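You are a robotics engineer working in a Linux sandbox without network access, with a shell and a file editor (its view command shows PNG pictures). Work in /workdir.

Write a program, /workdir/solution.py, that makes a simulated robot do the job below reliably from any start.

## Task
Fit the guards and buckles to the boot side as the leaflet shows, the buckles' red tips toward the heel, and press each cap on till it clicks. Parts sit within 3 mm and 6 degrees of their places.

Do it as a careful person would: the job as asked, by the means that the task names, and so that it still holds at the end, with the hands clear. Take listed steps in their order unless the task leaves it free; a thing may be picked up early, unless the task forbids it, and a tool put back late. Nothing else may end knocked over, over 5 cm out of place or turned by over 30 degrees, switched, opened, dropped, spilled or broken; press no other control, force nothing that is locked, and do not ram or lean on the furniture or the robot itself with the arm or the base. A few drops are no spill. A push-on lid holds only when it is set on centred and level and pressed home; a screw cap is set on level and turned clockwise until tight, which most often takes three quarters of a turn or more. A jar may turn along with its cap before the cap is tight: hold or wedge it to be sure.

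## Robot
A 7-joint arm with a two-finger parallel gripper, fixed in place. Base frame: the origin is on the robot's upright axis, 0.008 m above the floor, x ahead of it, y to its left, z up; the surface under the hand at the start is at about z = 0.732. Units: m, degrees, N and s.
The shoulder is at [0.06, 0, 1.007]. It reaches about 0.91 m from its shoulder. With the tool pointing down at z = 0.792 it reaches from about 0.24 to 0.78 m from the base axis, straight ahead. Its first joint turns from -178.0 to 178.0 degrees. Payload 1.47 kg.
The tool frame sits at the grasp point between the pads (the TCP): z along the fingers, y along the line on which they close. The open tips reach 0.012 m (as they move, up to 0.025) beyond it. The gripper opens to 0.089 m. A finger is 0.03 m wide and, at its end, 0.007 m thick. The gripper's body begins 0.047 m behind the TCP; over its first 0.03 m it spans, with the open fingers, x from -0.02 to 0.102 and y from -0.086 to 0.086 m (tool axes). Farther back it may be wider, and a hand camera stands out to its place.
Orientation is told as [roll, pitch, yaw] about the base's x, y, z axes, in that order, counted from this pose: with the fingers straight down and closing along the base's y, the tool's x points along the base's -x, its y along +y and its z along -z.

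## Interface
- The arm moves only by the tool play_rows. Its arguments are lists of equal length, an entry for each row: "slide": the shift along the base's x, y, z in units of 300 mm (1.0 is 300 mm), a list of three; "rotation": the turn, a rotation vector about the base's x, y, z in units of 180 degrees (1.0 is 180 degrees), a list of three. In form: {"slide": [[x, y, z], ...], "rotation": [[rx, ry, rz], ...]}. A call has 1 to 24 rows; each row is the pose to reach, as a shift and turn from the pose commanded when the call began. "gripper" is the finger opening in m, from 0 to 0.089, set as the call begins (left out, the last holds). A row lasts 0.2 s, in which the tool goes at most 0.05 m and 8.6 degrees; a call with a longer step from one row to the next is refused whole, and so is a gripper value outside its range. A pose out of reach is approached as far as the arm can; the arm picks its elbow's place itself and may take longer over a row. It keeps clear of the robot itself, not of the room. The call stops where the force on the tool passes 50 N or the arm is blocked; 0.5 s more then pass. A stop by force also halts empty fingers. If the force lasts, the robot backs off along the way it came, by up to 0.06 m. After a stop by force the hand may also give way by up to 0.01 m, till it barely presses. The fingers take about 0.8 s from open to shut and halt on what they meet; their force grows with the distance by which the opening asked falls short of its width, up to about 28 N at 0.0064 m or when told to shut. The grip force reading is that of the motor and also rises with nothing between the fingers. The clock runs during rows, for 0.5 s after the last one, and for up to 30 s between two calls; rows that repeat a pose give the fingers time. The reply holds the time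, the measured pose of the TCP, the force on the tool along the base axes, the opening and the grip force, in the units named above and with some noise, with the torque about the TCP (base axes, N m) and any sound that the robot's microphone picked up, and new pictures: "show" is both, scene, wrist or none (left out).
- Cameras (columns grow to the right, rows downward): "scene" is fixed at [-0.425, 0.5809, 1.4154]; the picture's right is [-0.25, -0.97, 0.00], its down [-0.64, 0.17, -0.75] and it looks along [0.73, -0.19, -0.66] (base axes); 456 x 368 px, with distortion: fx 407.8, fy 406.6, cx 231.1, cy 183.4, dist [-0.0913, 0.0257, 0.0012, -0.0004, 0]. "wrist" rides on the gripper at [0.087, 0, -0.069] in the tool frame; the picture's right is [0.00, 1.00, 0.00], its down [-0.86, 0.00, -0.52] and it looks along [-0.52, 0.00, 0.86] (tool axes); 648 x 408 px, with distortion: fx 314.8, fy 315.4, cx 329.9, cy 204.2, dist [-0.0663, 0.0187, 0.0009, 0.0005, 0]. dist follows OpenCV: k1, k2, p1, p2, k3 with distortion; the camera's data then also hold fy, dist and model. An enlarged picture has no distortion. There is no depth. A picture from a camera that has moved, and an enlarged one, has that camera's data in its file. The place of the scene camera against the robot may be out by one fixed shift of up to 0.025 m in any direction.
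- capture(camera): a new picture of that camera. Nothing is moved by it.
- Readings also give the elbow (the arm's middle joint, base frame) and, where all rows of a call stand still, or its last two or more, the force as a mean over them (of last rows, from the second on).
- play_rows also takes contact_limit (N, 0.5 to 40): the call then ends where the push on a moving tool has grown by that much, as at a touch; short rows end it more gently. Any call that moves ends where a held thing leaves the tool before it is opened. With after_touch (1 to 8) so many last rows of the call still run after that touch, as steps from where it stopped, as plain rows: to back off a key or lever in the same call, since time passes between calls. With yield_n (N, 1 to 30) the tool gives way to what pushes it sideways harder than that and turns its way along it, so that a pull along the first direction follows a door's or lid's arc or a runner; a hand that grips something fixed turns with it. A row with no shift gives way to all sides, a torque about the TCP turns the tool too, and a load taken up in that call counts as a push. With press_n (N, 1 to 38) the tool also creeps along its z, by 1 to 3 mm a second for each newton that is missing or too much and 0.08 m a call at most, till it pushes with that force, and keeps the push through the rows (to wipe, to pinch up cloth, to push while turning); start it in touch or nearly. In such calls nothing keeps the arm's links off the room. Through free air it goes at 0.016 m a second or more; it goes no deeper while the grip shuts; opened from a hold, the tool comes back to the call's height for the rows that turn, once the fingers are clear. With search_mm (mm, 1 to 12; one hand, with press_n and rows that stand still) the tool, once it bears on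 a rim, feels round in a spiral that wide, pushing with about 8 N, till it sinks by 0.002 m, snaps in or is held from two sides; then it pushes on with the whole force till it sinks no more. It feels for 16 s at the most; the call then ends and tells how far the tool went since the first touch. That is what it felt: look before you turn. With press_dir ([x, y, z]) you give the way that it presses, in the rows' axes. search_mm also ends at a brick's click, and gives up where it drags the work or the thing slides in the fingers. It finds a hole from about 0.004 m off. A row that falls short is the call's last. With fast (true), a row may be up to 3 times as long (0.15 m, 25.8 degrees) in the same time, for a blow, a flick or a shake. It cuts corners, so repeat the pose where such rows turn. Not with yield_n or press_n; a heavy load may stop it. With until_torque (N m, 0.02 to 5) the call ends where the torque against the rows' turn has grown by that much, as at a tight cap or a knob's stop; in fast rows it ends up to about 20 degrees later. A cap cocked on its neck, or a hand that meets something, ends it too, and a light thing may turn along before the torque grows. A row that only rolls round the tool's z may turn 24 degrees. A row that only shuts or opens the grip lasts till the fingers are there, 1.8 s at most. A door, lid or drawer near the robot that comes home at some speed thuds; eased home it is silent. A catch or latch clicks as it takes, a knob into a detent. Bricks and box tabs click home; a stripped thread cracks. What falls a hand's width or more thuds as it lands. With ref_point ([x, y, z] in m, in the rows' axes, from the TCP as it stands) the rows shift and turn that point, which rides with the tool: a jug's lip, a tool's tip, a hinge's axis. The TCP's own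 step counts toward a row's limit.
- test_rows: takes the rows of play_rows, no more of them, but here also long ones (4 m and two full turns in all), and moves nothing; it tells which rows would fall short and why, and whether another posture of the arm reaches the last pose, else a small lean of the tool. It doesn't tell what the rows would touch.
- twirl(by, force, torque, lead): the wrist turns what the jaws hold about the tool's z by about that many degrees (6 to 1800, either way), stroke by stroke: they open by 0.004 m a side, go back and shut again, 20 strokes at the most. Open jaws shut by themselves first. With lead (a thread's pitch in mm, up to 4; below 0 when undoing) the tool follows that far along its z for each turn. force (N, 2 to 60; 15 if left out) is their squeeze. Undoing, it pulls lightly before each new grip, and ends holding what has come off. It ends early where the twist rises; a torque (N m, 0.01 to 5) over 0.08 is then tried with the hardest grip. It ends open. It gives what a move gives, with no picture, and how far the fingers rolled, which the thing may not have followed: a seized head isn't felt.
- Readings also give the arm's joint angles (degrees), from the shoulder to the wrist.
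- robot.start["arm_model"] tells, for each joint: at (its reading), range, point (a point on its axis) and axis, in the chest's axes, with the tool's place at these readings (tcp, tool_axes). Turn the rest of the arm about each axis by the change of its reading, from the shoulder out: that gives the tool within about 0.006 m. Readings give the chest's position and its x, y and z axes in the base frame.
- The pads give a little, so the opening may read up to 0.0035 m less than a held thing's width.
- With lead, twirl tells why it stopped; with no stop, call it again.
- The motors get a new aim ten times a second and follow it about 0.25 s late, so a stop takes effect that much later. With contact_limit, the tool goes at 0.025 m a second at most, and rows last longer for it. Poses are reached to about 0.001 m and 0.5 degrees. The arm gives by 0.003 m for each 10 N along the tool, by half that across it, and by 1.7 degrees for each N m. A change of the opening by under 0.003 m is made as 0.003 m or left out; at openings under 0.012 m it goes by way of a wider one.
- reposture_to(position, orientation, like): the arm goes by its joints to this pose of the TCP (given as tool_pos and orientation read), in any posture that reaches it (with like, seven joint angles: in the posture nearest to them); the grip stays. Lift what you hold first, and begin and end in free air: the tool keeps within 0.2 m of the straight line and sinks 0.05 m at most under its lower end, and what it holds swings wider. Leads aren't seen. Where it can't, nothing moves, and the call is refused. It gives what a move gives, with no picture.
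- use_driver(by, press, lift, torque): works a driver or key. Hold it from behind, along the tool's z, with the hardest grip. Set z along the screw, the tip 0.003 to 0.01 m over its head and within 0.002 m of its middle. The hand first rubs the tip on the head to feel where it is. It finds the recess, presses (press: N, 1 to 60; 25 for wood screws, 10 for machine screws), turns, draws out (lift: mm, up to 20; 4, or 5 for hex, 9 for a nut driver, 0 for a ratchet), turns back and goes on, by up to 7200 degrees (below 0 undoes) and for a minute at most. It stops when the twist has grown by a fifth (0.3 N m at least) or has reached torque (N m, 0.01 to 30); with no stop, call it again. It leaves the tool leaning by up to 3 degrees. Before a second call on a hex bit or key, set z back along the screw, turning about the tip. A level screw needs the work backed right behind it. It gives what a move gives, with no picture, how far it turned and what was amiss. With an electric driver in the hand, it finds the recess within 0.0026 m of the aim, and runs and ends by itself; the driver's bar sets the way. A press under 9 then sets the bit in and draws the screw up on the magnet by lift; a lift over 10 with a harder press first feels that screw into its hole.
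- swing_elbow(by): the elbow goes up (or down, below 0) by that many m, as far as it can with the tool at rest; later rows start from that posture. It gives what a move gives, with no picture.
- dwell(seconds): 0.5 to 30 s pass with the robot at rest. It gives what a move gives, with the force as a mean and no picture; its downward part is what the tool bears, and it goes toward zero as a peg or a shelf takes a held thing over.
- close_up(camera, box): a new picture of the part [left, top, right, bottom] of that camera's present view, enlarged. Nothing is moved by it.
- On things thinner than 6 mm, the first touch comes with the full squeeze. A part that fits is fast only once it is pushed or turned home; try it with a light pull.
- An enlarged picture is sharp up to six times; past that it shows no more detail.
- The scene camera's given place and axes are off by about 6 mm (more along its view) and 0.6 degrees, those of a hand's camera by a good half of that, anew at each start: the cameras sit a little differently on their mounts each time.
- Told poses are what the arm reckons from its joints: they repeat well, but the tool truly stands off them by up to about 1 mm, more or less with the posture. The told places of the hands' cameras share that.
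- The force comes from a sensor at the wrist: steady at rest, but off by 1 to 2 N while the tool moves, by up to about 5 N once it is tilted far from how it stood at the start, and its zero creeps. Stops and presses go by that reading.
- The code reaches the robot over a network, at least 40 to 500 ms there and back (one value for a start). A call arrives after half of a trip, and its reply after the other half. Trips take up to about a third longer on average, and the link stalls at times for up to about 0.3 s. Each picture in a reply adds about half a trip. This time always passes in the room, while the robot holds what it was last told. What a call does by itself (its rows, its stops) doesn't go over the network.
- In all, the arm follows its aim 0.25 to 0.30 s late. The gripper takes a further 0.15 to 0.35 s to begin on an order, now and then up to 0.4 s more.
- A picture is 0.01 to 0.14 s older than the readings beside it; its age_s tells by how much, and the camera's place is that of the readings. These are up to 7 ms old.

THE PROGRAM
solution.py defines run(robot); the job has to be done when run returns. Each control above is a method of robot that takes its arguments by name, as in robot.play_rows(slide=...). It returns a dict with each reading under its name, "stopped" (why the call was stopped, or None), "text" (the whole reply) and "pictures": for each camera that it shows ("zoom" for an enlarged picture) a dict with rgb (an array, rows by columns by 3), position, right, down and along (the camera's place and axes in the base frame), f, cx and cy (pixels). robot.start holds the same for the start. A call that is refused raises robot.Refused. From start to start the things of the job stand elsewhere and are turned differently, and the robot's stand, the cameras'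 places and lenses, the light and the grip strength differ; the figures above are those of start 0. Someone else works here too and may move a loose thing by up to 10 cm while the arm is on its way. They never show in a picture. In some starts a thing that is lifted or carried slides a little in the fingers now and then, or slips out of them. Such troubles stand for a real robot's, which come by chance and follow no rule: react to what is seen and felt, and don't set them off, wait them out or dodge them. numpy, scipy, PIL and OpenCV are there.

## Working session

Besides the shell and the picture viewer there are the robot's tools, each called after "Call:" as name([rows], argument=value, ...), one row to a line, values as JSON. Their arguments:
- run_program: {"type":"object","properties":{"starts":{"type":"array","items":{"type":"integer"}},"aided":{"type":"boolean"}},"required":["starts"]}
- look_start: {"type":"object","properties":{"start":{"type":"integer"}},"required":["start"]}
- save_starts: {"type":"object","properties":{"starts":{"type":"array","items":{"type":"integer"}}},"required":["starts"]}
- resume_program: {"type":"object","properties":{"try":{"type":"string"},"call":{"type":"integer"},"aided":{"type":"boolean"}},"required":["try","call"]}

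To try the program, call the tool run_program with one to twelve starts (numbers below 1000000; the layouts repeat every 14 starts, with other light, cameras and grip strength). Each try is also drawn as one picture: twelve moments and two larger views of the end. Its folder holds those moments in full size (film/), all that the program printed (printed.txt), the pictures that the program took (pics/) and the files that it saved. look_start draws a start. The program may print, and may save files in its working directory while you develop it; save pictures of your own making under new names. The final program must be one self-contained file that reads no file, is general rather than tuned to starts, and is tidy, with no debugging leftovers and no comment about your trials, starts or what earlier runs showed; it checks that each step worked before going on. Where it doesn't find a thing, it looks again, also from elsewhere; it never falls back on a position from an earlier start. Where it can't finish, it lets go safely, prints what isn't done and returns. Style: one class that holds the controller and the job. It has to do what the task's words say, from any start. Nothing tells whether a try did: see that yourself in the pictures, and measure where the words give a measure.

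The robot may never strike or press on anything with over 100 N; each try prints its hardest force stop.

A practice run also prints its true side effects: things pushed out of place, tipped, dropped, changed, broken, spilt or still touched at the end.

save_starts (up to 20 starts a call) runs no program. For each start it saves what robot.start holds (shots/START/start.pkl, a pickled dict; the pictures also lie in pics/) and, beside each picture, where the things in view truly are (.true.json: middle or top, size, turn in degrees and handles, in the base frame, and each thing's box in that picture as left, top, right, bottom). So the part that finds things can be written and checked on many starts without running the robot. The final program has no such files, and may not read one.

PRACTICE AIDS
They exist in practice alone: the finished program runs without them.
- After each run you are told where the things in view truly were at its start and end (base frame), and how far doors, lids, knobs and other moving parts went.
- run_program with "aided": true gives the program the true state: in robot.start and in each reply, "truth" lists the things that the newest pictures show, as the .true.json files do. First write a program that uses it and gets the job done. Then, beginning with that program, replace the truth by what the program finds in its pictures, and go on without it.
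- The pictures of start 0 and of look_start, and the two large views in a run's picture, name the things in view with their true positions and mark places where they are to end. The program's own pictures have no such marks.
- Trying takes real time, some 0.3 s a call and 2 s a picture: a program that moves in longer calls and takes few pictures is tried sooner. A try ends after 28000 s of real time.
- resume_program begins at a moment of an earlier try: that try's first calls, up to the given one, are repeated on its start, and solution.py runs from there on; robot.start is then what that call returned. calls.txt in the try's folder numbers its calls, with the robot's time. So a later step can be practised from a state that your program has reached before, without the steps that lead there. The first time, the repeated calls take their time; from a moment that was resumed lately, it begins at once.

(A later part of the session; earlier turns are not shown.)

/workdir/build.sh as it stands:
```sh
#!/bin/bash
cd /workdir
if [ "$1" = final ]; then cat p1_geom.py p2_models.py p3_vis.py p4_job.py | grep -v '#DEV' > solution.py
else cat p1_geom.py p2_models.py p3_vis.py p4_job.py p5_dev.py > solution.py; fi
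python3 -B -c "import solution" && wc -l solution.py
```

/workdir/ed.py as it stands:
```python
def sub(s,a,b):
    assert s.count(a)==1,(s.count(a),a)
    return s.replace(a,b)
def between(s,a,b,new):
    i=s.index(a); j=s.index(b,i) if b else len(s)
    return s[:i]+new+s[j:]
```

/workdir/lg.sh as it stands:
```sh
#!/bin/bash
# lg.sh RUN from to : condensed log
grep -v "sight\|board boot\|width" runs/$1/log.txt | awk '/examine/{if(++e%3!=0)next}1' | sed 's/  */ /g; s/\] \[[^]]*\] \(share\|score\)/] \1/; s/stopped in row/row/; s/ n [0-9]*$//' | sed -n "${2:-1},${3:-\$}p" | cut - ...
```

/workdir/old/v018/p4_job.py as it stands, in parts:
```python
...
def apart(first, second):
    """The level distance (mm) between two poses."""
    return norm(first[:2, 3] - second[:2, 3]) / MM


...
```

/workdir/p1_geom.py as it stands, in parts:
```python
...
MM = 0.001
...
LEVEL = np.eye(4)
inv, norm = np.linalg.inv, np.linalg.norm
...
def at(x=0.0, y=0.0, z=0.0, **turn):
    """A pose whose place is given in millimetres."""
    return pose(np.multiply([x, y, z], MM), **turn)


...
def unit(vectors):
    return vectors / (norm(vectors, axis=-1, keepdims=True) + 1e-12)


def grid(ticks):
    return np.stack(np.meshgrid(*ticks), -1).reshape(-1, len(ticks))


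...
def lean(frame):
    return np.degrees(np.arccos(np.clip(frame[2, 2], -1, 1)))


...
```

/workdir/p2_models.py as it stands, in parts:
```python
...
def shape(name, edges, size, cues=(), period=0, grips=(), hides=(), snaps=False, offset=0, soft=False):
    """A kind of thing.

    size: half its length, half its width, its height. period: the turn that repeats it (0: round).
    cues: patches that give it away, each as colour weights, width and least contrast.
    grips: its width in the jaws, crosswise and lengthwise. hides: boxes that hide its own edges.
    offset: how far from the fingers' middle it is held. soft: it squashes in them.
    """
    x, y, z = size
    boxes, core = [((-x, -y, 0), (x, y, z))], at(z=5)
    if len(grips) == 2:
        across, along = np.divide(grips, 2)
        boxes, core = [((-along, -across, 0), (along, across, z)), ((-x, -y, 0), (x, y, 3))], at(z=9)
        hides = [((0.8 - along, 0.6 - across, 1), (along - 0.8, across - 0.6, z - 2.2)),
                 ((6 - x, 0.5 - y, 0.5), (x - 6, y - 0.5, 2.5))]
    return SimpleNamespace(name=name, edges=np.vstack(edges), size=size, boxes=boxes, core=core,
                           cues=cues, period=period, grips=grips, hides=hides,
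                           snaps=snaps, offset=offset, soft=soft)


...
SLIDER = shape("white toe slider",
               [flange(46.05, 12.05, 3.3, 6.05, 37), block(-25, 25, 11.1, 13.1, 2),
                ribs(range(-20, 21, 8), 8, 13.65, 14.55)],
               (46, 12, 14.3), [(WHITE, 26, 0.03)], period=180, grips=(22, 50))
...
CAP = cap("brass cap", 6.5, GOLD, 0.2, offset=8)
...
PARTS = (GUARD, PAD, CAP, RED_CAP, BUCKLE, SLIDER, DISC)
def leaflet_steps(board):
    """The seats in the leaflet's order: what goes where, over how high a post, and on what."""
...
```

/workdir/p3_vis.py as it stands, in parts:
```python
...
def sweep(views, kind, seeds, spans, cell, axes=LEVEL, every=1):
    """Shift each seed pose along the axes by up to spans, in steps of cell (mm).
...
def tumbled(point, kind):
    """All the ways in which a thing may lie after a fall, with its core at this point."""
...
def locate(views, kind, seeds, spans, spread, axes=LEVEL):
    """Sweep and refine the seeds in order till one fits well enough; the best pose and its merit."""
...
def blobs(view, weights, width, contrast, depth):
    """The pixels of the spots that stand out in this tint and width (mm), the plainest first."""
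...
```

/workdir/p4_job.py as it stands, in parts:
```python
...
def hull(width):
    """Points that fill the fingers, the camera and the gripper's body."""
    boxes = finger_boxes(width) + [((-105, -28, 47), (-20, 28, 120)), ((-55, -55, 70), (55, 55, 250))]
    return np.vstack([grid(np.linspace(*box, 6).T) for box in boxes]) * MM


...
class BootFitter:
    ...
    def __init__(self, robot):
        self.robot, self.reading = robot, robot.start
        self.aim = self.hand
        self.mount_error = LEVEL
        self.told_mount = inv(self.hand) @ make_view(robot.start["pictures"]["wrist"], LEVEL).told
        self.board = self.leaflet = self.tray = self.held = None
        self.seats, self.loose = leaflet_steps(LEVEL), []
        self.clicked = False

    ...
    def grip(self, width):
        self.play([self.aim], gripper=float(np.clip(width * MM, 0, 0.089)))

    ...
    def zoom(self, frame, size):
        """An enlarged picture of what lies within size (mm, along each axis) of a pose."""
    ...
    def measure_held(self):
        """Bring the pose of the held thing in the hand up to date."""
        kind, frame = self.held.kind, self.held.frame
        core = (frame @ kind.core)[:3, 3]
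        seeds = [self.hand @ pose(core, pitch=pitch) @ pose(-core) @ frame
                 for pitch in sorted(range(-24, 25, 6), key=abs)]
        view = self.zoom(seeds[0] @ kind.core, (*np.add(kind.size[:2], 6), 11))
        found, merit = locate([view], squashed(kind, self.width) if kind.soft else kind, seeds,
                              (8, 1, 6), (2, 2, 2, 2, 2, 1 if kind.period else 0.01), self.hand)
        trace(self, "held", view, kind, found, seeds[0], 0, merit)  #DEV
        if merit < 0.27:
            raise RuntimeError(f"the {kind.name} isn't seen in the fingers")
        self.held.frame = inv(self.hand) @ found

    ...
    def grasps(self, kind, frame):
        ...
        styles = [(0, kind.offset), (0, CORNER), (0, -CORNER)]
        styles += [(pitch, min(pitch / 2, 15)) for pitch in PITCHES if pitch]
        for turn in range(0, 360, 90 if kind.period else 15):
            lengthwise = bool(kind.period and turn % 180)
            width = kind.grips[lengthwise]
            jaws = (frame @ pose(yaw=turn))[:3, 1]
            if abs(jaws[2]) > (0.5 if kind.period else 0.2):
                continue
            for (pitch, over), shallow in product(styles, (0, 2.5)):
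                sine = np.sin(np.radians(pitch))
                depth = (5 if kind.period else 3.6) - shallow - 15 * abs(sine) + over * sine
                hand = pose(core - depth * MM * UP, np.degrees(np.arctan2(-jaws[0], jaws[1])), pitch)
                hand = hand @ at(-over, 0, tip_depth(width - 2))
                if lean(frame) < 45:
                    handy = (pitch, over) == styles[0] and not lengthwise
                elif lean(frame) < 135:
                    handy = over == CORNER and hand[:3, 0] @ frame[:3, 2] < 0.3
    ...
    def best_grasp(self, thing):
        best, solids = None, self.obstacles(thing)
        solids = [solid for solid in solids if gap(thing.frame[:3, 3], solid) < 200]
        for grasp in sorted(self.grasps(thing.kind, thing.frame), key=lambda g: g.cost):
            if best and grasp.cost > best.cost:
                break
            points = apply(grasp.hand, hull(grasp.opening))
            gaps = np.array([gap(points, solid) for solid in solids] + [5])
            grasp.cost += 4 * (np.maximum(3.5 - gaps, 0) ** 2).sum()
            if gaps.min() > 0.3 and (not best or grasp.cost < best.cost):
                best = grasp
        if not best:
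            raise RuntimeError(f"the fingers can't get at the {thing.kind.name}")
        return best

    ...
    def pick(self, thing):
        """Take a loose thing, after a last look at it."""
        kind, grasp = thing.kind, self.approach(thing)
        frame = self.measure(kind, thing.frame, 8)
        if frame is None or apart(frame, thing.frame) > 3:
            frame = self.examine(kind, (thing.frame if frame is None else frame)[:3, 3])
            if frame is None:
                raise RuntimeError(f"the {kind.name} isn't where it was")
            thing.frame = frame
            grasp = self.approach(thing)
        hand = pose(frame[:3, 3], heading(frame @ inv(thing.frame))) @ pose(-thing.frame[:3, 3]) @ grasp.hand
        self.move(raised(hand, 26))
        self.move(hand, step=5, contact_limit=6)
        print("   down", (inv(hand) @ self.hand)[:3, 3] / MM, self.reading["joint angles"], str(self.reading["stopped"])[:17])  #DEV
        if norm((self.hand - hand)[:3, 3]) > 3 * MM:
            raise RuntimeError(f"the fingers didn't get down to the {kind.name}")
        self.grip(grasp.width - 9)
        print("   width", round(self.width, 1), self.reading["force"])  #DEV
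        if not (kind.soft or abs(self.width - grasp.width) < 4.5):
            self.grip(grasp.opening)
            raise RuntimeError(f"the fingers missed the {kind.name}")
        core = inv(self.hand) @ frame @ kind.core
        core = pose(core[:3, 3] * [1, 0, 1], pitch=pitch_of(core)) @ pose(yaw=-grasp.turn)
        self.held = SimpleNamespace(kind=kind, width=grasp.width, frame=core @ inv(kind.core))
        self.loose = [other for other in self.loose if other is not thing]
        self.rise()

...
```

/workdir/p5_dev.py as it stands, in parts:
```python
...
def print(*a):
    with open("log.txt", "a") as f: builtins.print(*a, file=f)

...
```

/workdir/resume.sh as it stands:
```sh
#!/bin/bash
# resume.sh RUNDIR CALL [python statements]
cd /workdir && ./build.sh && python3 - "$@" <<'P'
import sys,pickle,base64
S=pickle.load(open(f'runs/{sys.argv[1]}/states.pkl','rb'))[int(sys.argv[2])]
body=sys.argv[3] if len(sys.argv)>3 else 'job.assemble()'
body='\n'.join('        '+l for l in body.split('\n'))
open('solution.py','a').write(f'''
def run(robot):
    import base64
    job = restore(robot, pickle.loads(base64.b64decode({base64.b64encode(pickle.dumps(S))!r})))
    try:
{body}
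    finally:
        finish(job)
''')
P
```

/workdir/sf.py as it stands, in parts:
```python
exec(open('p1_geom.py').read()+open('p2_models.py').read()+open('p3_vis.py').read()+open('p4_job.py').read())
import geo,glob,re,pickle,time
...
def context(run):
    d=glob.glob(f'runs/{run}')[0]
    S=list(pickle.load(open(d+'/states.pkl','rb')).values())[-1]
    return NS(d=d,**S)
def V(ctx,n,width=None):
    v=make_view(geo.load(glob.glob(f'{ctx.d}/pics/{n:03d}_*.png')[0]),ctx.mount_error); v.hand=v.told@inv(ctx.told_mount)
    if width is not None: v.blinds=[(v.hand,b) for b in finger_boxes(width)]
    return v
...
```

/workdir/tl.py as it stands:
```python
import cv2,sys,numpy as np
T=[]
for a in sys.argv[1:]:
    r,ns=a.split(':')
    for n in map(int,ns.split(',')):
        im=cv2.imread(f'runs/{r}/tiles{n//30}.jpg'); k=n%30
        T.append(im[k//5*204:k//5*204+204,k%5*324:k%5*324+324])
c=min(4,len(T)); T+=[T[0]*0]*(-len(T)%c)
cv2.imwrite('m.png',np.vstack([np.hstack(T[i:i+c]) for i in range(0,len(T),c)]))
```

```bash
cd /workdir && cat runs/028_start121/log.txt | sed 's/  */ /g' | cut -c1-200
```

```text
== call 1 seat 2 brass cap 157.7
 [0] c3 measure white toe slider: at [133. -64.8 0.5] 0 lean 0 d [1. 0.2 0.5] [0.2 0. 0.1] score 0.83 n 365
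pick brass cap 160.9 [-8. 60. -0.] [ 11.88 -0. -23.19] 27.0 36.5
 [1] c5 measure brass cap: at [246.2 -17. -7.5] -120 lean 180 d [-0.3 0.1 0.2] [-0.3 0.1 0.1] share 0.39 score 0.74 n 156
 down [-0.15 -0.36 -0.65] [-25.3, 44.7, 19.1, 103.6, 32.0, 77.6, -146.6] None
 width 12.8 [-0.7, 2.9, 0.6]
 [2] c10 held brass cap: at [246.7 -17.4 45.4] 78 lean 180 d [-0.9 0.2 0.2] [-0.3 -0.1 -0. ] score 0.92 n 108
 put [ 0.5 0.02 16.5 ] 90 30 [-0.8, 1.3, 0.8] [14.3, 33.2, 3.8, 104.8, 31.2, 57.7, 48.8]
pick brass cap 186.6 [-180. 0. 0.] [ 8. 0. -21.39] 27.0 22.9
 [3] c20 measure brass cap: at [142.9 92.1 -2.7] 177 lean 1 d [-2.9 7.9 0.3] [-0.2 -0.6 -3.5] share 0.09 score 0.15 n 112
 [4] c26 examine brass cap: at [144.8 91.7 3.6] 174 lean 88 d [ 4.8 -8.3 -3.4] [-122.1 6.3 126.5] score 0.62 n 162
 [5] c26 examine brass cap: at [144.8 91.7 3.6] 174 lean 88 d [ 4.8 -8.3 -3.4] [-122.1 6.3 126.5] score 0.62 n 97
 [6] c26 examine brass cap: at [144.8 91.7 3.6] 174 lean 88 d [ 4.8 -8.3 -3.4] [-122.1 6.3 126.5] score 0.62 n 110
pick brass cap 198.9 [-6. -0. -0.] [ 11.5 0. -21.39] 27.0 6.9
 down [-0.1 -0.22 0.19] [10.1, 25.9, 22.1, 118.2, -15.0, 38.6, -80.6] None
 width 12.8 [-0.1, 0.2, -0.2]
 [7] c32 held brass cap: at [144.7 91.4 40.4] -6 lean 88 d [ 0. 0. -0.] [-0. -0. -0.] score 0.00 n 40
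 STOP 216.4 stopped in row 1: the held thing left the tool; the commanded pose is now the measured one 3.2 None [128.16 93.58 61.71]
DONE xx----------------
```

View /workdir/runs/028_start121/tiles0.jpg

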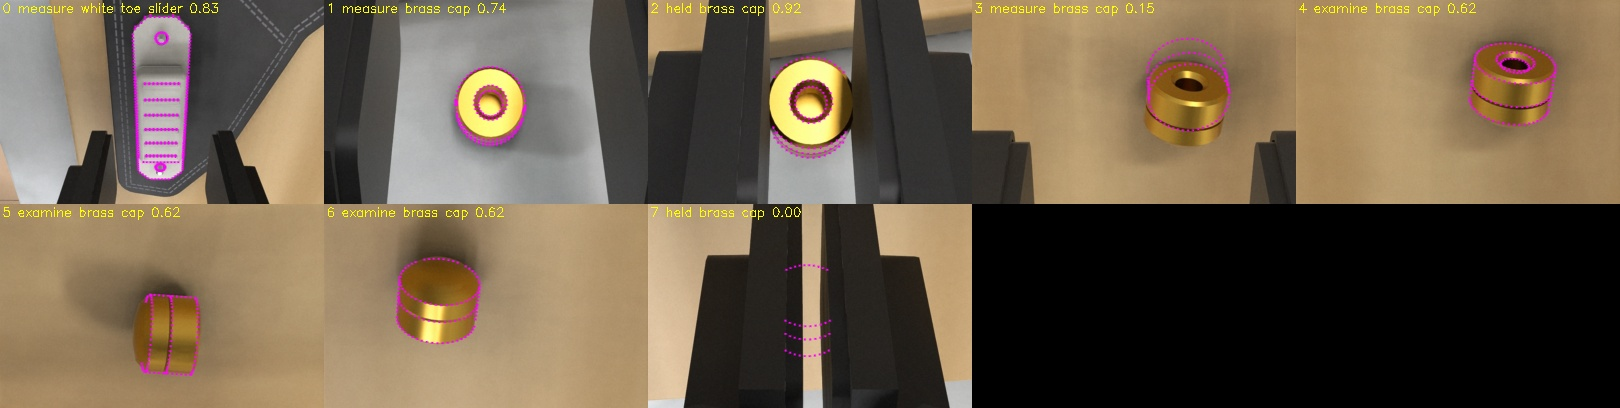

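```bash
cd /workdir && tail -6 runs/028_start121/calls.txt | cut -c1-200; ./resume.sh 027_start121 120 'job.seats=job.seats[:3]\njob.assemble()'; sed -i 's/\\njob/\n        job/g' solution.py; tail -7 solution.py | cut -c1-100
```

```text
148 210.6 s play_rows
149 212.5 s play_rows
150 214.1 s play_rows
151 215.4 s play_rows
152 215.6 s close_up
153 216.4 s play_rows
1215 solution.py
    import base64
    job = restore(robot, pickle.loads(base64.b64decode(b'gASVDQ8AAAAAAAB9lCiMBWJvYXJklIwWbnVtcHkuX2N
    try:
        job.seats=job.seats[:3]
        job.assemble()
    finally:
        finish(job)
```

Call:
resume_program(try="027_start121", call=120)

```text
start 121: the program ran to its end; ended at 287 s after 71 calls; force stops 0; side effects: none; picture: runs/029_start121/film.png
truly, at the start (base frame, m): blue heel guard middle [0.113, 0.529, 0.745], turned -159.0 degrees; white toe slider middle [0.244, 0.609, 0.745], turned -172.0 degrees; lever buckle middle [0.416, 0.655, 0.746], turned 16.0 degrees; lever buckle middle [0.237, 0.486, 0.746], turned -53.0 degrees; lever buckle middle [0.17, 0.424, 0.746], turned 139.0 degrees; yellow ankle pad middle [0.616, 0.151, 0.742], turned -121.0 degrees; grey ankle disc middle [0.711, 0.035, 0.743], turned 128.0 degrees; brass rivet cap middle [0.467, 0.001, 0.747], turned -54.0 degrees; brass rivet cap middle [0.492, -0.034, 0.747], turned -54.0 degrees; brass rivet cap middle [0.517, -0.068, 0.747], turned -54.0 degrees; brass rivet cap middle [0.542, -0.103, 0.747], turned -54.0 degrees; brass rivet cap middle [0.502, 0.026, 0.747], turned -54.0 degrees; brass rivet cap middle [0.527, -0.008, 0.747], turned -54.0 degrees; brass rivet cap middle [0.552, -0.043, 0.747], turned -54.0 degrees; brass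 rivet cap middle [0.577, -0.078, 0.747], turned -54.0 degrees; brass rivet cap middle [0.536, 0.052, 0.747], turned -54.0 degrees
truly, at the end (base frame, m): blue heel guard middle [0.273, 0.299, 0.763], turned 128.0 degrees; white toe slider middle [0.375, 0.167, 0.763], turned 128.0 degrees; lever buckle middle [0.416, 0.655, 0.746], turned 16.0 degrees; lever buckle middle [0.237, 0.486, 0.746], turned -53.0 degrees; lever buckle middle [0.17, 0.424, 0.746], turned 139.0 degrees; yellow ankle pad middle [0.616, 0.151, 0.742], turned -121.0 degrees; grey ankle disc middle [0.711, 0.035, 0.743], turned 128.0 degrees; brass rivet cap middle [0.467, 0.001, 0.747], turned -54.0 degrees; brass rivet cap middle [0.502, 0.026, 0.747], turned -54.0 degrees; brass rivet cap middle [0.352, 0.196, 0.765], turned -25.0 degrees; red ankle cap middle [0.587, -0.018, 0.747], turned -54.0 degrees; green rivet tray middle [0.539, -0.026, 0.743], turned -54.0 degrees; leaflet middle [0.656, 0.493, 0.871], turned -45.0 degrees
```

```bash
cd /workdir && ./lg.sh 029_start121; ./resume.sh 027_start113 304 'job.seats=job.seats[:10]; job.assemble()'
```

```text
== call 1 seat 2 brass cap 157.7
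 [0] c3 measure white toe slider: at [133.1 -64.9 0.5] 0 lean 0 d [1.1 0.1 0.5] score 0.84
pick brass cap 160.9 [-8. 60. -0.] [ 11.88 -0. -23.19] 27.0 36.5
 [1] c5 measure brass cap: at [246.4 -17.1 -7.7] -111 lean 180 d [-0.3 -0.2 0.4] share 0.41 score 0.75
 down [-0.06 -0.14 0.04] [-25.7, 44.6, 19.4, 103.9, 32.1, 77.2, -146.3] None
 [2] c10 held brass cap: at [246.3 -17.7 44.4] -81 lean 180 d [-0.5 -0.1 0.7] score 0.89
 put [-0. 0.21 15.55] 90 30 [-0.6, 1.5, 0.3] [14.1, 33.2, 4.0, 104.9, 31.0, 57.5, 48.9]
pick brass cap 187.0 [180. 0. 0.] [ 8. 0. -21.39] 27.0 22.9
 [3] c20 measure brass cap: at [139.3 99.9 -2.8] -176 lean 0 d [0.7 0.1 0.2] share 0.14 score 0.15
 [6] c26 examine brass cap: at [145.3 99.7 3.5] 177 lean 88 d [ 5.3 -0.3 -3.5] score 0.63
pick brass cap 199.2 [-3. -0. -0.] [ 11.5 0. -21.39] 27.0 6.9
 down [ 0.52 -0.12 -0.19] [10.1, 27.2, 22.4, 116.3, -15.9, 39.6, -82.3] None
 [7] c32 held brass cap: at [145.7 99.6 40.7] -2 lean 88 d [-0.6 0.3 -0.5] score 0.83
 put [0.42 0.27 7.08] 27 60 [-1.1, 3.0, 1.1] [-20.2, 56.5, 38.2, 91.8, 21.8, 71.6, -129.0]
pick brass cap 231.4 [ 0. -0. -0.] [ 8. 0. -21.39] 27.0 23.2
 [8] c41 measure brass cap: at [143.9 100.1 -2.7] 1 lean 0 d [4. 0.1 0.3] share 0.32 score 0.84
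 [11] c47 examine brass cap: at [143.9 100.5 -2.2] 103 lean 1 d [-0. 0.3 -9.2] score 0.79
pick brass cap 243.7 [178. 0. 0.] [ 8. -0. -21.39] 27.0 12.9
 down [ 0.09 0.28 -0.53] [32.2, 25.6, -3.3, 116.3, 2.6, 38.0, 80.9] None
 [12] c55 held brass cap: at [ 95.9 -64.5 35.2] 0 lean 0 d [ 0.2 -0.1 -0.5] score 0.66
 in [-0.03 0.26 0.96] [0.1, -0.2, 0.8] [23.0, -1.2, 12.3, 153.1, 0.9, 28.3, -93.9] row 8: the force on the tool 
 [13] c59 held brass cap: at [ 95.2 -65.1 5.5] 0 lean 0 d [-0.2 0. 0.5] score 0.61
 seated [-0.26 0.3 1.44]
 press [0.12 0.09 0.48] [-1.4, -1.3, 16.9] None None
 press [0.19 0.17 0.08] [-1.4, -2.3, 25.0] None None
 press [ 0.11 -0.41 -1.02] [-3.2, -1.6, 31.3] None snap
 [14] c71 measure brass cap: at [ 95.4 -65.4 4.4] 1 lean 0 d [ 0.4 -0.4 0.4] share 0.33 score 0.83
DONE xxx
1215 solution.py
```

Call:
resume_program(try="027_start113", call=304)

```text
start 113: the program ran to its end; ended at 571 s after 57 calls; force stops 0; side effects: none; picture: runs/030_start113/film.png
truly, at the start (base frame, m): blue heel guard middle [0.116, 0.475, 0.744], turned -88.0 degrees; white toe slider middle [0.244, 0.716, 0.744], turned 166.0 degrees; lever buckle middle [0.302, 0.624, 0.744], turned 122.0 degrees; lever buckle middle [0.414, 0.493, 0.744], turned -151.0 degrees; lever buckle middle [0.22, 0.568, 0.744], turned -154.0 degrees; yellow ankle pad middle [0.676, 0.169, 0.741], turned 94.0 degrees; grey ankle disc middle [0.812, 0.158, 0.742], turned -76.0 degrees; brass rivet cap middle [0.532, 0.06, 0.746], turned -55.0 degrees; brass rivet cap middle [0.556, 0.025, 0.746], turned -55.0 degrees; brass rivet cap middle [0.581, -0.01, 0.746], turned -55.0 degrees; brass rivet cap middle [0.606, -0.045, 0.746], turned -55.0 degrees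; brass rivet cap middle [0.567, 0.085, 0.746], turned -55.0 degrees; brass rivet cap middle [0.592, 0.05, 0.746], turned -55.0 degrees; brass rivet cap middle [0.616, 0.014, 0.746], turned -55.0 degrees; brass rivet cap middle [0.641, -0.021, 0.746], turned -55.0 degrees; brass rivet cap middle [0.602, 0.11, 0.746], turned -55.0 degrees
truly, at the end (base frame, m): blue heel guard middle [0.291, 0.281, 0.762], turned -53.0 degrees; white toe slider middle [0.391, 0.147, 0.762], turned 128.0 degrees; lever buckle middle [0.414, 0.339, 0.762], turned -53.0 degrees; lever buckle middle [0.49, 0.397, 0.762], turned -53.0 degrees; lever buckle middle [0.452, 0.367, 0.762], turned -53.0 degrees; yellow ankle pad middle [0.676, 0.169, 0.741], turned 94.0 degrees; grey ankle disc middle [0.812, 0.158, 0.742], turned -76.0 degrees; brass rivet cap middle [0.369, 0.177, 0.764], turned -54.0 degrees; brass rivet cap middle [0.307, 0.259, 0.764], turned 169.0 degrees; brass rivet cap middle [0.581, -0.01, 0.746], turned -55.0 degrees; brass rivet cap middle [0.473, 0.419, 0.764], turned 4.0 degrees; brass rivet cap middle [0.414, 0.118, 0.764], turned 138.0 degrees; brass rivet cap middle [0.527, 0.238, 0.758], turned -142.0 degrees; brass rivet cap middle [0.616, 0.014, 0.746], turned -55.0 degrees; brass rivet cap middle [0.641, -0.021, 0.746], turned -55.0 degrees; brass rivet cap middle [0.627, 0.074, 0.746], turned -55.0 degrees
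```

```bash
cd /workdir && ./lg.sh 030_start113; ./resume.sh 027_start117 303 'job.aim=job.hand; job.survey(); job.seats=job.seats[:10]; job.assemble()'
```

```text
== call 1 seat 9 brass cap 474.1
 [0] c3 measure buckle: at [ -4.3 165.6 -0.6] 0 lean 0 d [ 1.7 0.6 -0.6] score 0.64
pick brass cap 476.6 [-130. 60. 0.] [ 11.88 -0. -23.19] 27.0 37.9
 [1] c5 measure brass cap: at [-48.9 156.2 9.8] -54 lean 179 d [0.2 1.5 0.1] share 0.40 score 0.64
 down [-0.4 0.03 0.17] [91.5, 59.7, -22.0, 96.7, 108.3, -43.1, -34.3] None
 [2] c10 held brass cap: at [-48.1 157. 44.5] 170 lean 178 d [ 1.5 -0.1 0.5] score 0.66
 put [ 0.31 0.25 11.77] 88 30 [0.9, -0.3, -0.7] [2.0, 81.6, 49.9, 33.7, 158.6, -83.3, -105.2]
 elbow False [3.8, 32.0, 46.9, 93.0, 155.2, -66.0, -71.4] [19.3, -2.8, 16.1, 128.9, 1.3, 53.7, 86.9]
pick brass cap 507.9 [179. 0. -0.] [ 8. 0. -21.39] 27.0 22.9
 [3] c21 measure brass cap: at [142.6 97.3 -2.8] 179 lean 1 d [-2.6 2.7 0.2] share 0.13 score 0.19
 [6] c27 examine brass cap: at [145.3 97.6 -0.3] 164 lean 24 d [ 5.3 -2.4 -7.3] score 0.18
the brass cap isn't where it was; looking again
 [7] c30 measure brass cap: at [416. -14. -13.9] 1 lean 0 d [0.9 0.1 0.1] share 0.44 score 0.80
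survey 532.6 1 []
== call 30 seat 9 brass cap 532.6
 [8] c32 measure buckle: at [ -3.8 165.4 -0.9] 0 lean 0 d [ 2.2 0.4 -0.9] score 0.68
pick brass cap 537.1 [-59. -0. 0.] [ 8. 0. -21.39] 20.0 13.0
 [9] c34 measure brass cap: at [415. -16. -13.5] 1 lean 0 d [-1.1 -2. 0.3] share 0.37 score 0.82
 down [-0.66 0.02 -0.35] [-24.2, 33.6, 21.8, 108.7, -18.3, 41.4, -60.9] None
 [10] c40 held brass cap: at [-32.9 164.8 35.9] 0 lean 0 d [ 0.4 0.1 -0. ] score 0.78
 in [ 0.02 -0.07 1.34] [0.3, 0.2, 0.1] [14.2, 42.8, 38.4, 97.0, -31.9, 51.8, -62.4] None
 [11] c44 held brass cap: at [-31.7 165.6 5.2] 0 lean 0 d [-0.1 0. -0. ] score 0.66
 seated [-0.13 -0.02 1.3 ]
 press [-0.12 -0.47 -0.95] [-0.7, 0.6, 10.0] None None
 press [-0.1 -0.61 -1.15] [0.0, 0.2, 15.3] None None
 press [-0.18 -0.55 -1.25] [-0.7, -0.1, 20.8] None None
 press [-0.07 -0.89 -2.35] [0.4, 0.9, 23.7] None snap
 [12] c57 measure brass cap: at [-31.9 165.7 4. ] 1 lean 0 d [2.1 0.7 0. ] share 0.30 score 0.76
DONE xxxxxxxxxx
1215 solution.py
```

Call:
resume_program(try="027_start117", call=303)

```text
start 117: the program crashed; ended at 1090 s after 200 calls; force stops 0; side effects: boot buckle0 is still touched; picture: runs/031_start117/film.png
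truly, at the start (base frame, m): blue heel guard middle [0.553, 0.26, 0.748], turned -115.0 degrees; white toe slider middle [0.65, 0.386, 0.748], turned 87.0 degrees; lever buckle middle [0.599, 0.175, 0.749], turned 86.0 degrees; lever buckle middle [0.497, 0.187, 0.749], turned -33.0 degrees; lever buckle middle [0.359, 0.214, 0.749], turned -104.0 degrees; yellow ankle pad middle [0.637, -0.304, 0.745], turned 61.0 degrees; grey ankle disc middle [0.5, -0.369, 0.746], turned -21.0 degrees; brass rivet cap middle [0.335, -0.275, 0.751], turned -123.0 degrees; brass rivet cap middle [0.312, -0.311, 0.751], turned -123.0 degrees; brass rivet cap middle [0.289, -0.347, 0.751], turned -123.0 degrees; brass rivet cap middle [0.266, -0.383, 0.751], turned -123.0 degrees; brass rivet cap middle [0.371, -0.298, 0.751], turned -123.0 degrees; brass rivet cap middle [0.348, -0.334, 0.751], turned -123.0 degrees; brass rivet cap middle [0.325, -0.37, 0.751], turned -123.0 degrees; brass rivet cap middle [0.302, -0.407, 0.751], turned -123.0 degrees; brass rivet cap middle [0.408, -0.321, 0.751], turned -123.0 degrees
truly, at the end (base frame, m): blue heel guard middle [0.382, 0.084, 0.766], turned -104.0 degrees; lever buckle middle [0.58, 0.139, 0.752], turned -12.0 degrees; lever buckle middle [0.598, 0.004, 0.767], turned -103.0 degrees; lever buckle middle [0.552, 0.014, 0.767], turned -104.0 degrees; yellow ankle pad middle [0.637, -0.304, 0.745], turned 61.0 degrees; grey ankle disc middle [0.5, -0.369, 0.746], turned -21.0 degrees; red ankle cap middle [0.361, -0.394, 0.751], turned -123.0 degrees; leaflet middle [0.81, 0.008, 0.874], turned -107.0 degrees
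Traceback (most recent call last):
  File "solution.py", line 1221, in run
    job.aim=job.hand; job.survey(); job.seats=job.seats[:10]; job.assemble()
                                                              ~~~~~~~~~~~~^^
  File "solution.py", line 1110, in assemble
    self.fill(seat)
    ~~~~~~~~~^^^^^^
  File "solution.py", line 1195, in fill
    return _fill(self, seat)
  File "solution.py", line 1089, in fill
    self.pick(min(things, key=lambda thing: apart(thing.frame, self.board)))
    ~~~~~~~~~^^^^^^^^^^^^^^^^^^^^^^^^^^^^^^^^^^^^^^^^^^^^^^^^^^^^^^^^^^^^^^^
  File "solution.py", line 975, in pick
    raise RuntimeError(f"the fingers didn't get down to the {kind.name}")
RuntimeError: the fingers didn't get down to the buckle
```

```bash
cd /workdir && ./lg.sh 031_start117
```

```text
 [0] c5 measure yellow ankle pad: at [284.3 275.7 -18. ] 0 lean 0 d [0.4 0.9 0. ] score 0.95
 [1] c6 measure brass cap: at [382.4 0.4 -13.9] 0 lean 0 d [-0.6 2.9 0.1] share 0.13 score 0.20
 [2] c7 measure brass cap: at [408. -54.4 -13.9] 0 lean 1 d [-0.6 2.6 0.1] share 0.21 score 0.31
 [3] c8 measure brass cap: at [421.5 -12.8 -14. ] 0 lean 0 d [-1.6 2.7 0. ] share 0.41 score 0.62
 [4] c9 measure brass cap: at [462. -27.1 -14. ] 0 lean 0 d [-0.4 2.1 -0. ] share 0.40 score 0.64
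 [5] c10 measure brass cap: at [447.7 -67.6 -14. ] 0 lean 0 d [ 0.1 3.2 -0. ] share 0.19 score 0.68
 [6] c11 measure brass cap: at [395.1 42.1 -13.8] 0 lean 0 d [1.7 0.1 0.2] share 0.41 score 0.61
 [7] c12 measure red cap: at [435.7 27.7 -13.4] 0 lean 1 d [0.3 0.8 0.6] share 0.36 score 0.66
 [8] c13 measure grey ankle disc: at [284.3 274.4 -18.4] 0 lean 0 d [ 0.1 1.1 -0.4] score 0.19
 [9] c14 measure grey ankle disc: at [379.8 156.8 -17.9] 0 lean 0 d [1.6 0.6 0. ] score 0.69
 [10] c17 measure buckle: at [-34.8 -65.3 0.1] -5 lean 0 d [2.8 1.4 0.1] score 0.07
 [11] c21 measure buckle: at [-125.9 98.6 -18.1] -89 lean 1 d [ 2.5 -0.1 -0.1] score 0.08
 [14] c27 examine brass cap: at [380.2 1.1 -13.2] 104 lean 1 d [-2.8 3.6 -9.2] score 0.79
 [17] c33 examine brass cap: at [406.7 -53.8 -13.5] 104 lean 0 d [-2. 3.2 -9.5] score 0.80
 [20] c41 examine buckle: at [422.8 55.3 -13.3] 160 lean 25 d [-0.1 23.1 -9.3] score 0.03
 [23] c47 examine buckle: at [-37.7 -69.8 -0.4] 178 lean 27 d [-26.9 6.8 -10.4] score 0.11
 elbow False [-69.1, -28.2, 60.4, 137.9, 28.3, 60.0, 76.5] [-4.9, -13.3, 0.8, 139.2, 0.1, 54.2, 99.4]
 [24] c52 measure buckle: at [-15.8 -64.6 0. ] -1 lean 1 d [-1. 0.1 0. ] score 0.05
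 [25] c53 measure buckle: at [-35.3 -64. 0.1] -5 lean 1 d [ 0. -0.5 0.1] score 0.06
 [28] c59 examine buckle: at [-139.7 111.7 -7.1] 91 lean 90 d [-13.9 10.6 0.9] score 0.46
survey 708.6 10 []
== call 59 seat 8 buckle 708.6
pick buckle 708.6 [ 1. 5. -0.] [ 2.16 0. -20.81] 47 91.0
 [29] c61 measure buckle: at [-140. 111.8 -6.7] 93 lean 90 d [ 0.1 0.4 -0.3] score 0.45
 down [-1.38 0.71 11.94] [-27.0, 34.5, 43.0, 114.2, -28.3, 40.7, -45.8] row 6:
the fingers didn't get down to the buckle; looking again
 [30] c67 measure brass cap: at [380.5 1.7 -13.8] 0 lean 0 d [-2.4 3. 0.2] share 0.24 score 0.64
 [31] c70 measure buckle: at [-35.1 -65.2 0.2] -5 lean 0 d [2.7 1.3 0.1] score 0.07
 [32] c74 measure buckle: at [-126.3 100.5 -18. ] -89 lean 0 d [ 1.4 -0.1 -0. ] score 0.07
 elbow False [-94.7, -68.3, 69.2, 133.5, 60.4, 89.4, 51.3] [-4.7, -13.2, 0.6, 139.2, 0.1, 54.0, 99.3]
 [35] c82 examine buckle: at [-140.3 112.3 -6.8] 91 lean 90 d [-14. 10.4 1.2] score 0.45
survey 768.2 2 []
== call 82 seat 8 buckle 768.2
pick buckle 768.2 [ 1. 5. -0.] [ 2.16 0. -20.81] 47 91.1
 [36] c84 measure buckle: at [-140.3 112.5 -7.1] 92 lean 90 d [ 0.2 -0.2 0. ] score 0.44
 down [-2.06 0.25 12.14] [-21.7, 32.2, 37.3, 114.4, -22.4, 39.4, -49.8] row 6:
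the fingers didn't get down to the buckle; looking again
 [37] c90 measure brass cap: at [447.5 -67.7 -14.1] 0 lean 0 d [-0.6 2. -0.1] share 0.36 score 0.66
 [38] c93 measure buckle: at [-37.2 -63.7 -0. ] -12 lean 0 d [ 0.8 2.2 -0. ] score 0.07
 elbow False [-90.4, -58.7, 70.0, 134.5, 54.7, 81.1, 55.7] [-4.3, -13.2, 0.2, 139.2, 0.1, 54.1, 99.3]
 [41] c104 examine buckle: at [-140.6 112.7 -6.8] 91 lean 91 d [-14.4 11.8 1.2] score 0.45
survey 826.7 2 []
== call 104 seat 8 buckle 826.7
pick buckle 826.7 [ 1. 5. -0.] [ 2.16 -0. -20.81] 47 90.9
 [42] c106 measure buckle: at [-140.4 112.7 -7.2] 92 lean 90 d [ 0. -0.4 0.2] score 0.38
 down [-0.9 0.15 12.48] [-21.1, 31.7, 36.5, 114.8, -21.9, 38.8, -49.8] row 5:
the fingers didn't get down to the buckle; looking again
 [43] c112 measure brass cap: at [381.4 0.8 -13.9] 0 lean 0 d [-1.9 3.2 0.1] share 0.14 score 0.38
 [44] c115 measure buckle: at [-35.4 -65.3 0.1] -5 lean 1 d [2.7 1.4 0. ] score 0.08
 [45] c119 measure buckle: at [-126.8 101.3 -18. ] -89 lean 1 d [ 1.3 -0.1 0. ] score 0.08
 elbow False [-90.0, -57.8, 70.0, 134.4, 53.7, 80.5, 56.4] [-4.5, -13.1, 0.3, 139.1, 0.3, 54.1, 99.3]
 [48] c127 examine buckle: at [-140.7 112.8 -7. ] 91 lean 90 d [-14. 10.1 1. ] score 0.46
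survey 885.8 2 []
== call 127 seat 8 buckle 885.8
pick buckle 885.8 [ 1. 5. -0.] [ 2.16 -0. -20.81] 47 91.1
 [49] c129 measure buckle: at [-140.6 113.2 -7.1] 92 lean 90 d [ 0.4 -0.2 0.1] score 0.41
 down [-1.62 0.98 12.35] [-21.3, 32.2, 36.8, 114.2, -22.3, 39.3, -49.7] row 6:
the fingers didn't get down to the buckle; looking again
 [50] c135 measure brass cap: at [380.8 1.5 -13.8] 0 lean 0 d [-2.5 2.7 0.2] share 0.45 score 0.68
 [51] c138 measure buckle: at [-35.2 -65.2 0.1] -5 lean 0 d [1.7 1.4 0.1] score 0.07
 [52] c142 measure buckle: at [-126.8 100.5 -18. ] -89 lean 1 d [ 2.6 -0.1 -0. ] score 0.09
 elbow False [-90.3, -58.5, 70.0, 134.4, 54.3, 81.1, 55.7] [-4.7, -13.3, 0.6, 139.3, 0.4, 53.9, 99.3]
 [55] c150 examine buckle: at [-141. 113.6 -6.9] 91 lean 90 d [-14.3 10.5 1.1] score 0.46
survey 944.7 2 []
== call 150 seat 8 buckle 944.7
pick buckle 944.7 [ 1. 5. -0.] [ 2.16 0. -20.81] 47 91.0
 [56] c152 measure buckle: at [-140.8 113.6 -7.2] 92 lean 90 d [ 0.1 -0.3 0.2] score 0.46
 down [-2.28 0.48 12.25] [-21.6, 32.4, 37.2, 114.1, -22.7, 39.3, -49.6] row 6:
the fingers didn't get down to the buckle; looking again
 [57] c158 measure brass cap: at [380.6 1.6 -13.8] 0 lean 0 d [-2.6 2.8 0.2] share 0.24 score 0.66
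 [58] c161 measure buckle: at [-38.1 -66. 0. ] -7 lean 0 d [0.2 0.1 0. ] score 0.07
 [59] c165 measure buckle: at [-127.3 102. -18. ] -89 lean 0 d [ 1.3 -0.1 0. ] score 0.07
 elbow False [-90.6, -59.1, 70.1, 134.1, 54.5, 81.7, 55.8] [-4.6, -13.2, 0.7, 139.1, 0.0, 54.1, 99.6]
 [62] c173 examine buckle: at [-141.3 114. -7.1] 91 lean 90 d [-14. 10.7 0.9] score 0.47
survey 1005.1 2 []
== call 173 seat 8 buckle 1005.1
pick buckle 1005.1 [ 1. 5. -0.] [ 2.16 -0. -20.81] 47 91.0
 [63] c175 measure buckle: at [-141.2 114.2 -6.8] 92 lean 90 d [0.2 0.3 0.1] score 0.43
 down [-2.04 0.96 11.92] [-21.3, 32.3, 36.9, 114.1, -22.5, 39.1, -49.5] row 6:
the fingers didn't get down to the buckle; looking again
 [64] c181 measure brass cap: at [407.7 -54.2 -13.9] 0 lean 1 d [-0.7 2.8 0.1] share 0.24 score 0.30
 [65] c182 measure brass cap: at [447.5 -67.5 -14.1] 0 lean 0 d [-0.4 2.9 -0.1] share 0.21 score 0.66
 [66] c185 measure buckle: at [-35.2 -65.2 0.1] -5 lean 0 d [2.8 1.5 0.1] score 0.07
 elbow False [-90.4, -58.8, 69.9, 134.3, 54.4, 81.4, 55.6] [-4.2, -13.2, 0.0, 139.1, 0.3, 54.1, 99.0]
 [69] c196 examine buckle: at [-141.3 114.4 -7.1] 91 lean 90 d [-15. 11.6 0.9] score 0.46
survey 1062.7 2 []
== call 196 seat 8 buckle 1062.7
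pick buckle 1062.7 [ 1. 5. -0.] [ 2.16 -0. -20.81] 47 91.1
 [70] c198 measure buckle: at [-141.2 114.4 -7.1] 92 lean 90 d [-0. 0. 0.1] score 0.46
 down [-1.84 0.04 12.3 ] [-21.3, 32.2, 36.8, 114.3, -22.2, 39.0, -49.9] row 6:
DONE xxxxxxxx--
```

```bash
cd /workdir && python3 tl.py 030_start113:1,2,3,4,5,6
```

```text
(no output)
```

View /workdir/m.png

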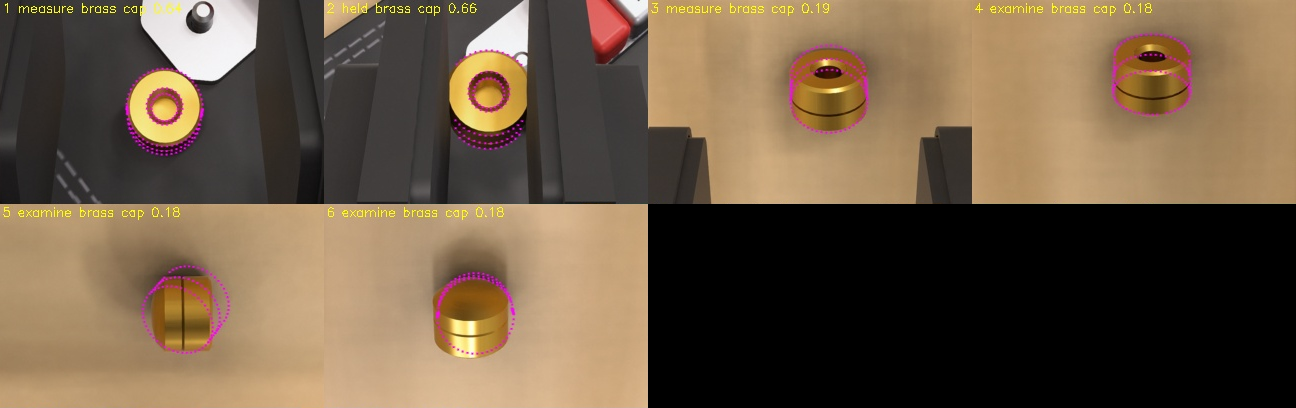

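```bash
cd /workdir && python3 - <<'E'
from ed import *
s=open('p3_vis.py').read()
s=between(s,'def locate_fallen(','def blobs(','''def meeting_point(views, points):
    """The point nearest to the lines of sight from each view through its own point."""
    rays = [unit(point - view.camera[:3, 3]) for view, point in zip(views, points)]
    across = [np.eye(3) - np.outer(ray, ray) for ray in rays]
    return np.linalg.solve(sum(across), sum(map(np.dot, across, points)))


def locate_fallen(views, kind, point):
    """The pose and merit of a thing that lies anyhow near a point.

    The views may disagree a little about its place, so each one judges the candidates alone.
    """
    span, cell = 6 + kind.size[0] / 2, min(2, kind.size[0] / 6.5)
    spread = np.array([1, 1, 1, 3, 3, 3 if kind.period else 0.01])
    verdicts = []
    for group in [views] + [[view] for view in views if kind.snaps]:
        middle, leeway = point, 3 if group is views else 12
        for spans, step in (((span, span, 9), cell), ((2.1 * cell,) * 3, cell / 3)):
            ranked = sweep(group, kind, tumbled(middle, kind), spans, step, every=len(kind.edges) // 100)
            middle = (ranked[0][0] @ kind.core)[:3, 3]
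            for seed, _ in ranked[:8 * len(group)]:
                frame, _ = locate(group, kind, [seed], (cell / 2,) * 3, 2 * spread)
                verdicts.append([locate([view], kind, [frame], (leeway, leeway, 0), spread / 2)
                                 for view in views])
    frames, merits = zip(*max(verdicts, key=lambda verdict: sum(merit for _, merit in verdict)))
    core = frames[np.argmax(merits)] @ kind.core
    core[:3, 3] = meeting_point(views, [(frame @ kind.core)[:3, 3] for frame in frames])
    return core @ inv(kind.core), np.mean(merits)


''')
open('p3_vis.py','w').write(s)
E
cat > t2.py <<'E'
exec(open('sf.py').read())
import sys
from multiprocessing import Pool
cv2.setNumThreads(1)
K={k.name:k for k in PARTS}
jobs=[(r,k,ns,(*p,9),'') for r,k,ns,p in (('022_start8',SLIDER.name,(146,148,150),(124,-72)),('023_start0',CAP.name,(519,521,523),(146,100)),('020_start10',CAP.name,(244,249,251),(58,-101)))]
for r,pat,step in (('030_start113','cap',1),('029_start121','cap',1),('027_start121','cap',2),('027_start113','cap',1),('027_start119','',1),('027_start117','buckle',12)):
    c=context(r); ns=sorted(int(f.split('/')[-1].split('_')[0]) for f in glob.glob(c.d+'/pics/*zoom.json'))
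    L=[l for l in open(c.d+'/log.txt') if re.search(r'\] (c\d+ )?(measure|held|examine)',l)]; ns=ns[-len(L):]
    E=[(l,n) for l,n in zip(L,ns) if 'examine' in l and pat in l]
    for i in range(0,len(E),3*step):
        m=re.search(r'examine (.*?): at \[(.*?)\].*lean (\d+) d \[(.*?)\].*score (\S+)',E[i][0]); a=np.array(m[2].split(),float)
        jobs.append((r,m[1],[n for _,n in E[i:i+3]],a-np.array(m[4].split(),float),f'was {m[5]} {a} {m[3]}'))
def job(a):
    r,k,ns,p,txt=a; c=context(r); t=time.time()
    f,m=locate_fallen([V(c,n,87) for n in ns],K[k],(c.board@at(*p))[:3,3]); B=inv(c.board)@f
    return f'{r} {k} {m:.2f} {(B[:3,3]/MM).round(1)} {lean(B):.0f} | {txt} {time.time()-t:.0f}s'
with Pool(2) as P: print('\n'.join(P.map(job,jobs,1)))
E
OMP_NUM_THREADS=1 python3 t2.py
```

```text
022_start8 white toe slider 0.80 [118.5 -68.3   6.2] 9 |  32s
023_start0 brass cap 0.64 [150.6 100.9   6.8] 180 |  17s
020_start10 brass cap 0.64 [  59.  -103.5    4. ] 90 |  16s
030_start113 brass cap 0.56 [148.1  97.3   4. ] 90 | was 0.18 [145.3  97.6  -0.3] 24 17s
029_start121 brass cap 0.63 [145.3  99.7   3.5] 87 | was 0.63 [145.3  99.7   3.5] 88 16s
029_start121 brass cap 0.79 [143.9 100.4  -2.2] 0 | was 0.79 [143.9 100.5  -2.2] 1 16s
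027_start121 brass cap 0.71 [246.  -17.2  -7.4] 180 | was 0.71 [246.1 -17.3  -7.3] 180 16s
027_start121 brass cap 0.68 [140.4 107.1   6.9] 180 | was 0.68 [140.4 107.1   6.9] 180 17s
027_start121 brass cap 0.66 [146.6 102.7   7. ] 180 | was 0.66 [146.6 102.6   6.7] 179 17s
027_start121 brass cap 0.80 [140.6  96.8  -2.2] 0 | was 0.79 [140.7  96.8  -2.1] 0 16s
027_start121 brass cap 0.78 [140.7  96.4  -2.2] 0 | was 0.78 [140.8  96.4  -2.3] 0 16s
027_start113 brass cap 0.63 [-48.5 157.3   9.8] 180 | was 0.63 [-48.5 157.6   9.9] 178 17s
027_start113 brass cap 0.63 [-45.2 153.1  10.2] 171 | was 0.63 [-45.4 153.2  10. ] 170 17s
027_start113 brass cap 0.63 [-42.1 151.2  10.4] 164 | was 0.64 [-42.  151.4  10.4] 164 17s
027_start113 brass cap 0.63 [-42.3 151.1  10.2] 164 | was 0.63 [-42.4 151.2  10. ] 164 16s
027_start113 brass cap 0.58 [-40.4 147.2  10.1] 180 | was 0.58 [-40.5 147.1  10.1] 179 17s
027_start119 white toe slider 0.05 [-89.8 166.8  11. ] 58 | was 0.04 [-102.   149.4  -10.7] 27 30s
027_start119 white toe slider 0.12 [-155.4   39.2  -18.6] 2 | was 0.12 [-154.4   38.7  -17.7] 1 30s
027_start119 brass cap 0.85 [ -8.4 -63.5   5.7] 0 | was 0.85 [ -8.4 -63.7   5.7] 0 16s
027_start119 brass cap 0.52 [196.6 -46.6   3.9] 90 | was 0.49 [196.4 -46.5   4. ] 90 16s
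027_start119 brass cap 0.77 [140.1  96.4  -2.4] 0 | was 0.77 [140.2  96.5  -2.4] 1 16s
027_start117 buckle 0.44 [-140.4  112.    -6.9] 90 | was 0.23 [-139.3  111.9   -6.6] 90 27s
027_start117 buckle 0.13 [-32.2 -68.8   0. ] 4 | was 0.13 [-32.  -68.6   1. ] 4 27s
```

```bash
cd /workdir && python3 - <<'E'
from ed import *
s=open('p4_job.py').read()
s=sub(s,'''    return np.vstack([grid(np.linspace(*box, 6).T) for box in boxes]) * MM''',
'''    return np.vstack([grid(list(map(np.linspace, *box, (11, 5, 6)))) for box in boxes]) * MM''')
s=sub(s,'''            for (pitch, over), shallow in product(styles, (0, 2.5)):''','''            for (pitch, over), shallow in product(styles, np.arange(0, 11 if tall else 3, 2.5)):''')
s=sub(s,'''        core = (frame @ kind.core)[:3, 3]
        styles =''','''        core, tall = (frame @ kind.core)[:3, 3], kind.period and lean(frame) > 60
        styles =''')
s=sub(s,'''            grasp.cost += 4 * (np.maximum(3.5 - gaps, 0) ** 2).sum()
''','''            grasp.cost += 4 * (np.maximum(3.5 - gaps, 0) ** 2).sum()
            grasp.cost += 60 * sum(apart(hand, grasp.hand) < 8 and norm(hand - grasp.hand) < 0.5
                                   for hand in self.blocked)
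''')
s=sub(s,'''            raise RuntimeError(f"the fingers didn't get down''','''            self.blocked.append(hand)
            raise RuntimeError(f"the fingers didn't get down''')
s=sub(s,'''            self.grip(grasp.opening)
            raise''','''            self.grip(grasp.opening)
            self.blocked.append(hand)
            raise''')
s=s.replace('self.blocked','self.failed_grasps')
s=sub(s,"self.seats, self.loose = leaflet_steps(LEVEL), []","self.seats, self.loose, self.failed_grasps = leaflet_steps(LEVEL), [], []")
open('p4_job.py','w').write(s)
s=open('p2_models.py').read()
s=sub(s,"((-x, -y, 0), (x, y, 3))]","((-x, -y, 0), (x, y, 3.5))]")
open('p2_models.py','w').write(s)
E
./resume.sh 027_start117 303 'job.aim=job.hand; job.note(BUCKLE, job.examine(BUCKLE,(job.board@at(-126,101,-8))[:3,3])); job.seats=job.seats[:9]; job.assemble()'
```

```text
1233 solution.py
```

Call:
resume_program(try="027_start117", call=303)

```text
start 117: the program crashed; ended at 1716 s after 314 calls; force stops 0; side effects: none; picture: runs/032_start117/film.png
truly, at the start (base frame, m): blue heel guard middle [0.553, 0.26, 0.748], turned -115.0 degrees; white toe slider middle [0.65, 0.386, 0.748], turned 87.0 degrees; lever buckle middle [0.599, 0.175, 0.749], turned 86.0 degrees; lever buckle middle [0.497, 0.187, 0.749], turned -33.0 degrees; lever buckle middle [0.359, 0.214, 0.749], turned -104.0 degrees; yellow ankle pad middle [0.637, -0.304, 0.745], turned 61.0 degrees; grey ankle disc middle [0.5, -0.369, 0.746], turned -21.0 degrees; brass rivet cap middle [0.335, -0.275, 0.751], turned -123.0 degrees; brass rivet cap middle [0.312, -0.311, 0.751], turned -123.0 degrees; brass rivet cap middle [0.289, -0.347, 0.751], turned -123.0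 degrees; brass rivet cap middle [0.266, -0.383, 0.751], turned -123.0 degrees; brass rivet cap middle [0.371, -0.298, 0.751], turned -123.0 degrees; brass rivet cap middle [0.348, -0.334, 0.751], turned -123.0 degrees; brass rivet cap middle [0.325, -0.37, 0.751], turned -123.0 degrees; brass rivet cap middle [0.302, -0.407, 0.751], turned -123.0 degrees; brass rivet cap middle [0.408, -0.321, 0.751], turned -123.0 degrees
truly, at the end (base frame, m): blue heel guard middle [0.382, 0.084, 0.766], turned -104.0 degrees; lever buckle middle [0.582, 0.141, 0.749], turned -35.0 degrees; lever buckle middle [0.598, 0.004, 0.767], turned -103.0 degrees; lever buckle middle [0.552, 0.014, 0.767], turned -104.0 degrees; yellow ankle pad middle [0.637, -0.304, 0.745], turned 61.0 degrees; grey ankle disc middle [0.5, -0.369, 0.746], turned -21.0 degrees; brass rivet cap middle [0.289, -0.347, 0.751], turned -123.0 degrees; brass rivet cap middle [0.266, -0.383, 0.751], turned -123.0 degrees; brass rivet cap middle [0.348, -0.334, 0.751], turned -123.0 degrees; brass rivet cap middle [0.325, -0.37, 0.751], turned -123.0 degrees; brass rivet cap middle [0.302, -0.407, 0.751], turned -123.0 degrees; brass rivet cap middle [0.384, -0.357, 0.751], turned -123.0 degrees; red ankle cap middle [0.361, -0.394, 0.751], turned -123.0 degrees; green rivet tray middle [0.337, -0.352, 0.746], turned -123.0 degrees; black cone dish middle [0.324, -0.644, 0.75], turned -103.0 degrees; black cone dish middle [0.217, -0.619, 0.75], turned -103.0 degrees
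Traceback (most recent call last):
  File "solution.py", line 1239, in run
    job.aim=job.hand; job.note(BUCKLE, job.examine(BUCKLE,(job.board@at(-126,101,-8))[:3,3])); job.seats=job.seats[:9]; job.assemble()
                                                                                                                        ~~~~~~~~~~~~^^
  File "solution.py", line 1128, in assemble
    self.fill(seat)
    ~~~~~~~~~^^^^^^
  File "solution.py", line 1213, in fill
    return _fill(self, seat)
  File "solution.py", line 1106, in fill
    raise RuntimeError(f"no {kind.name} was found")
RuntimeError: no buckle was found
```

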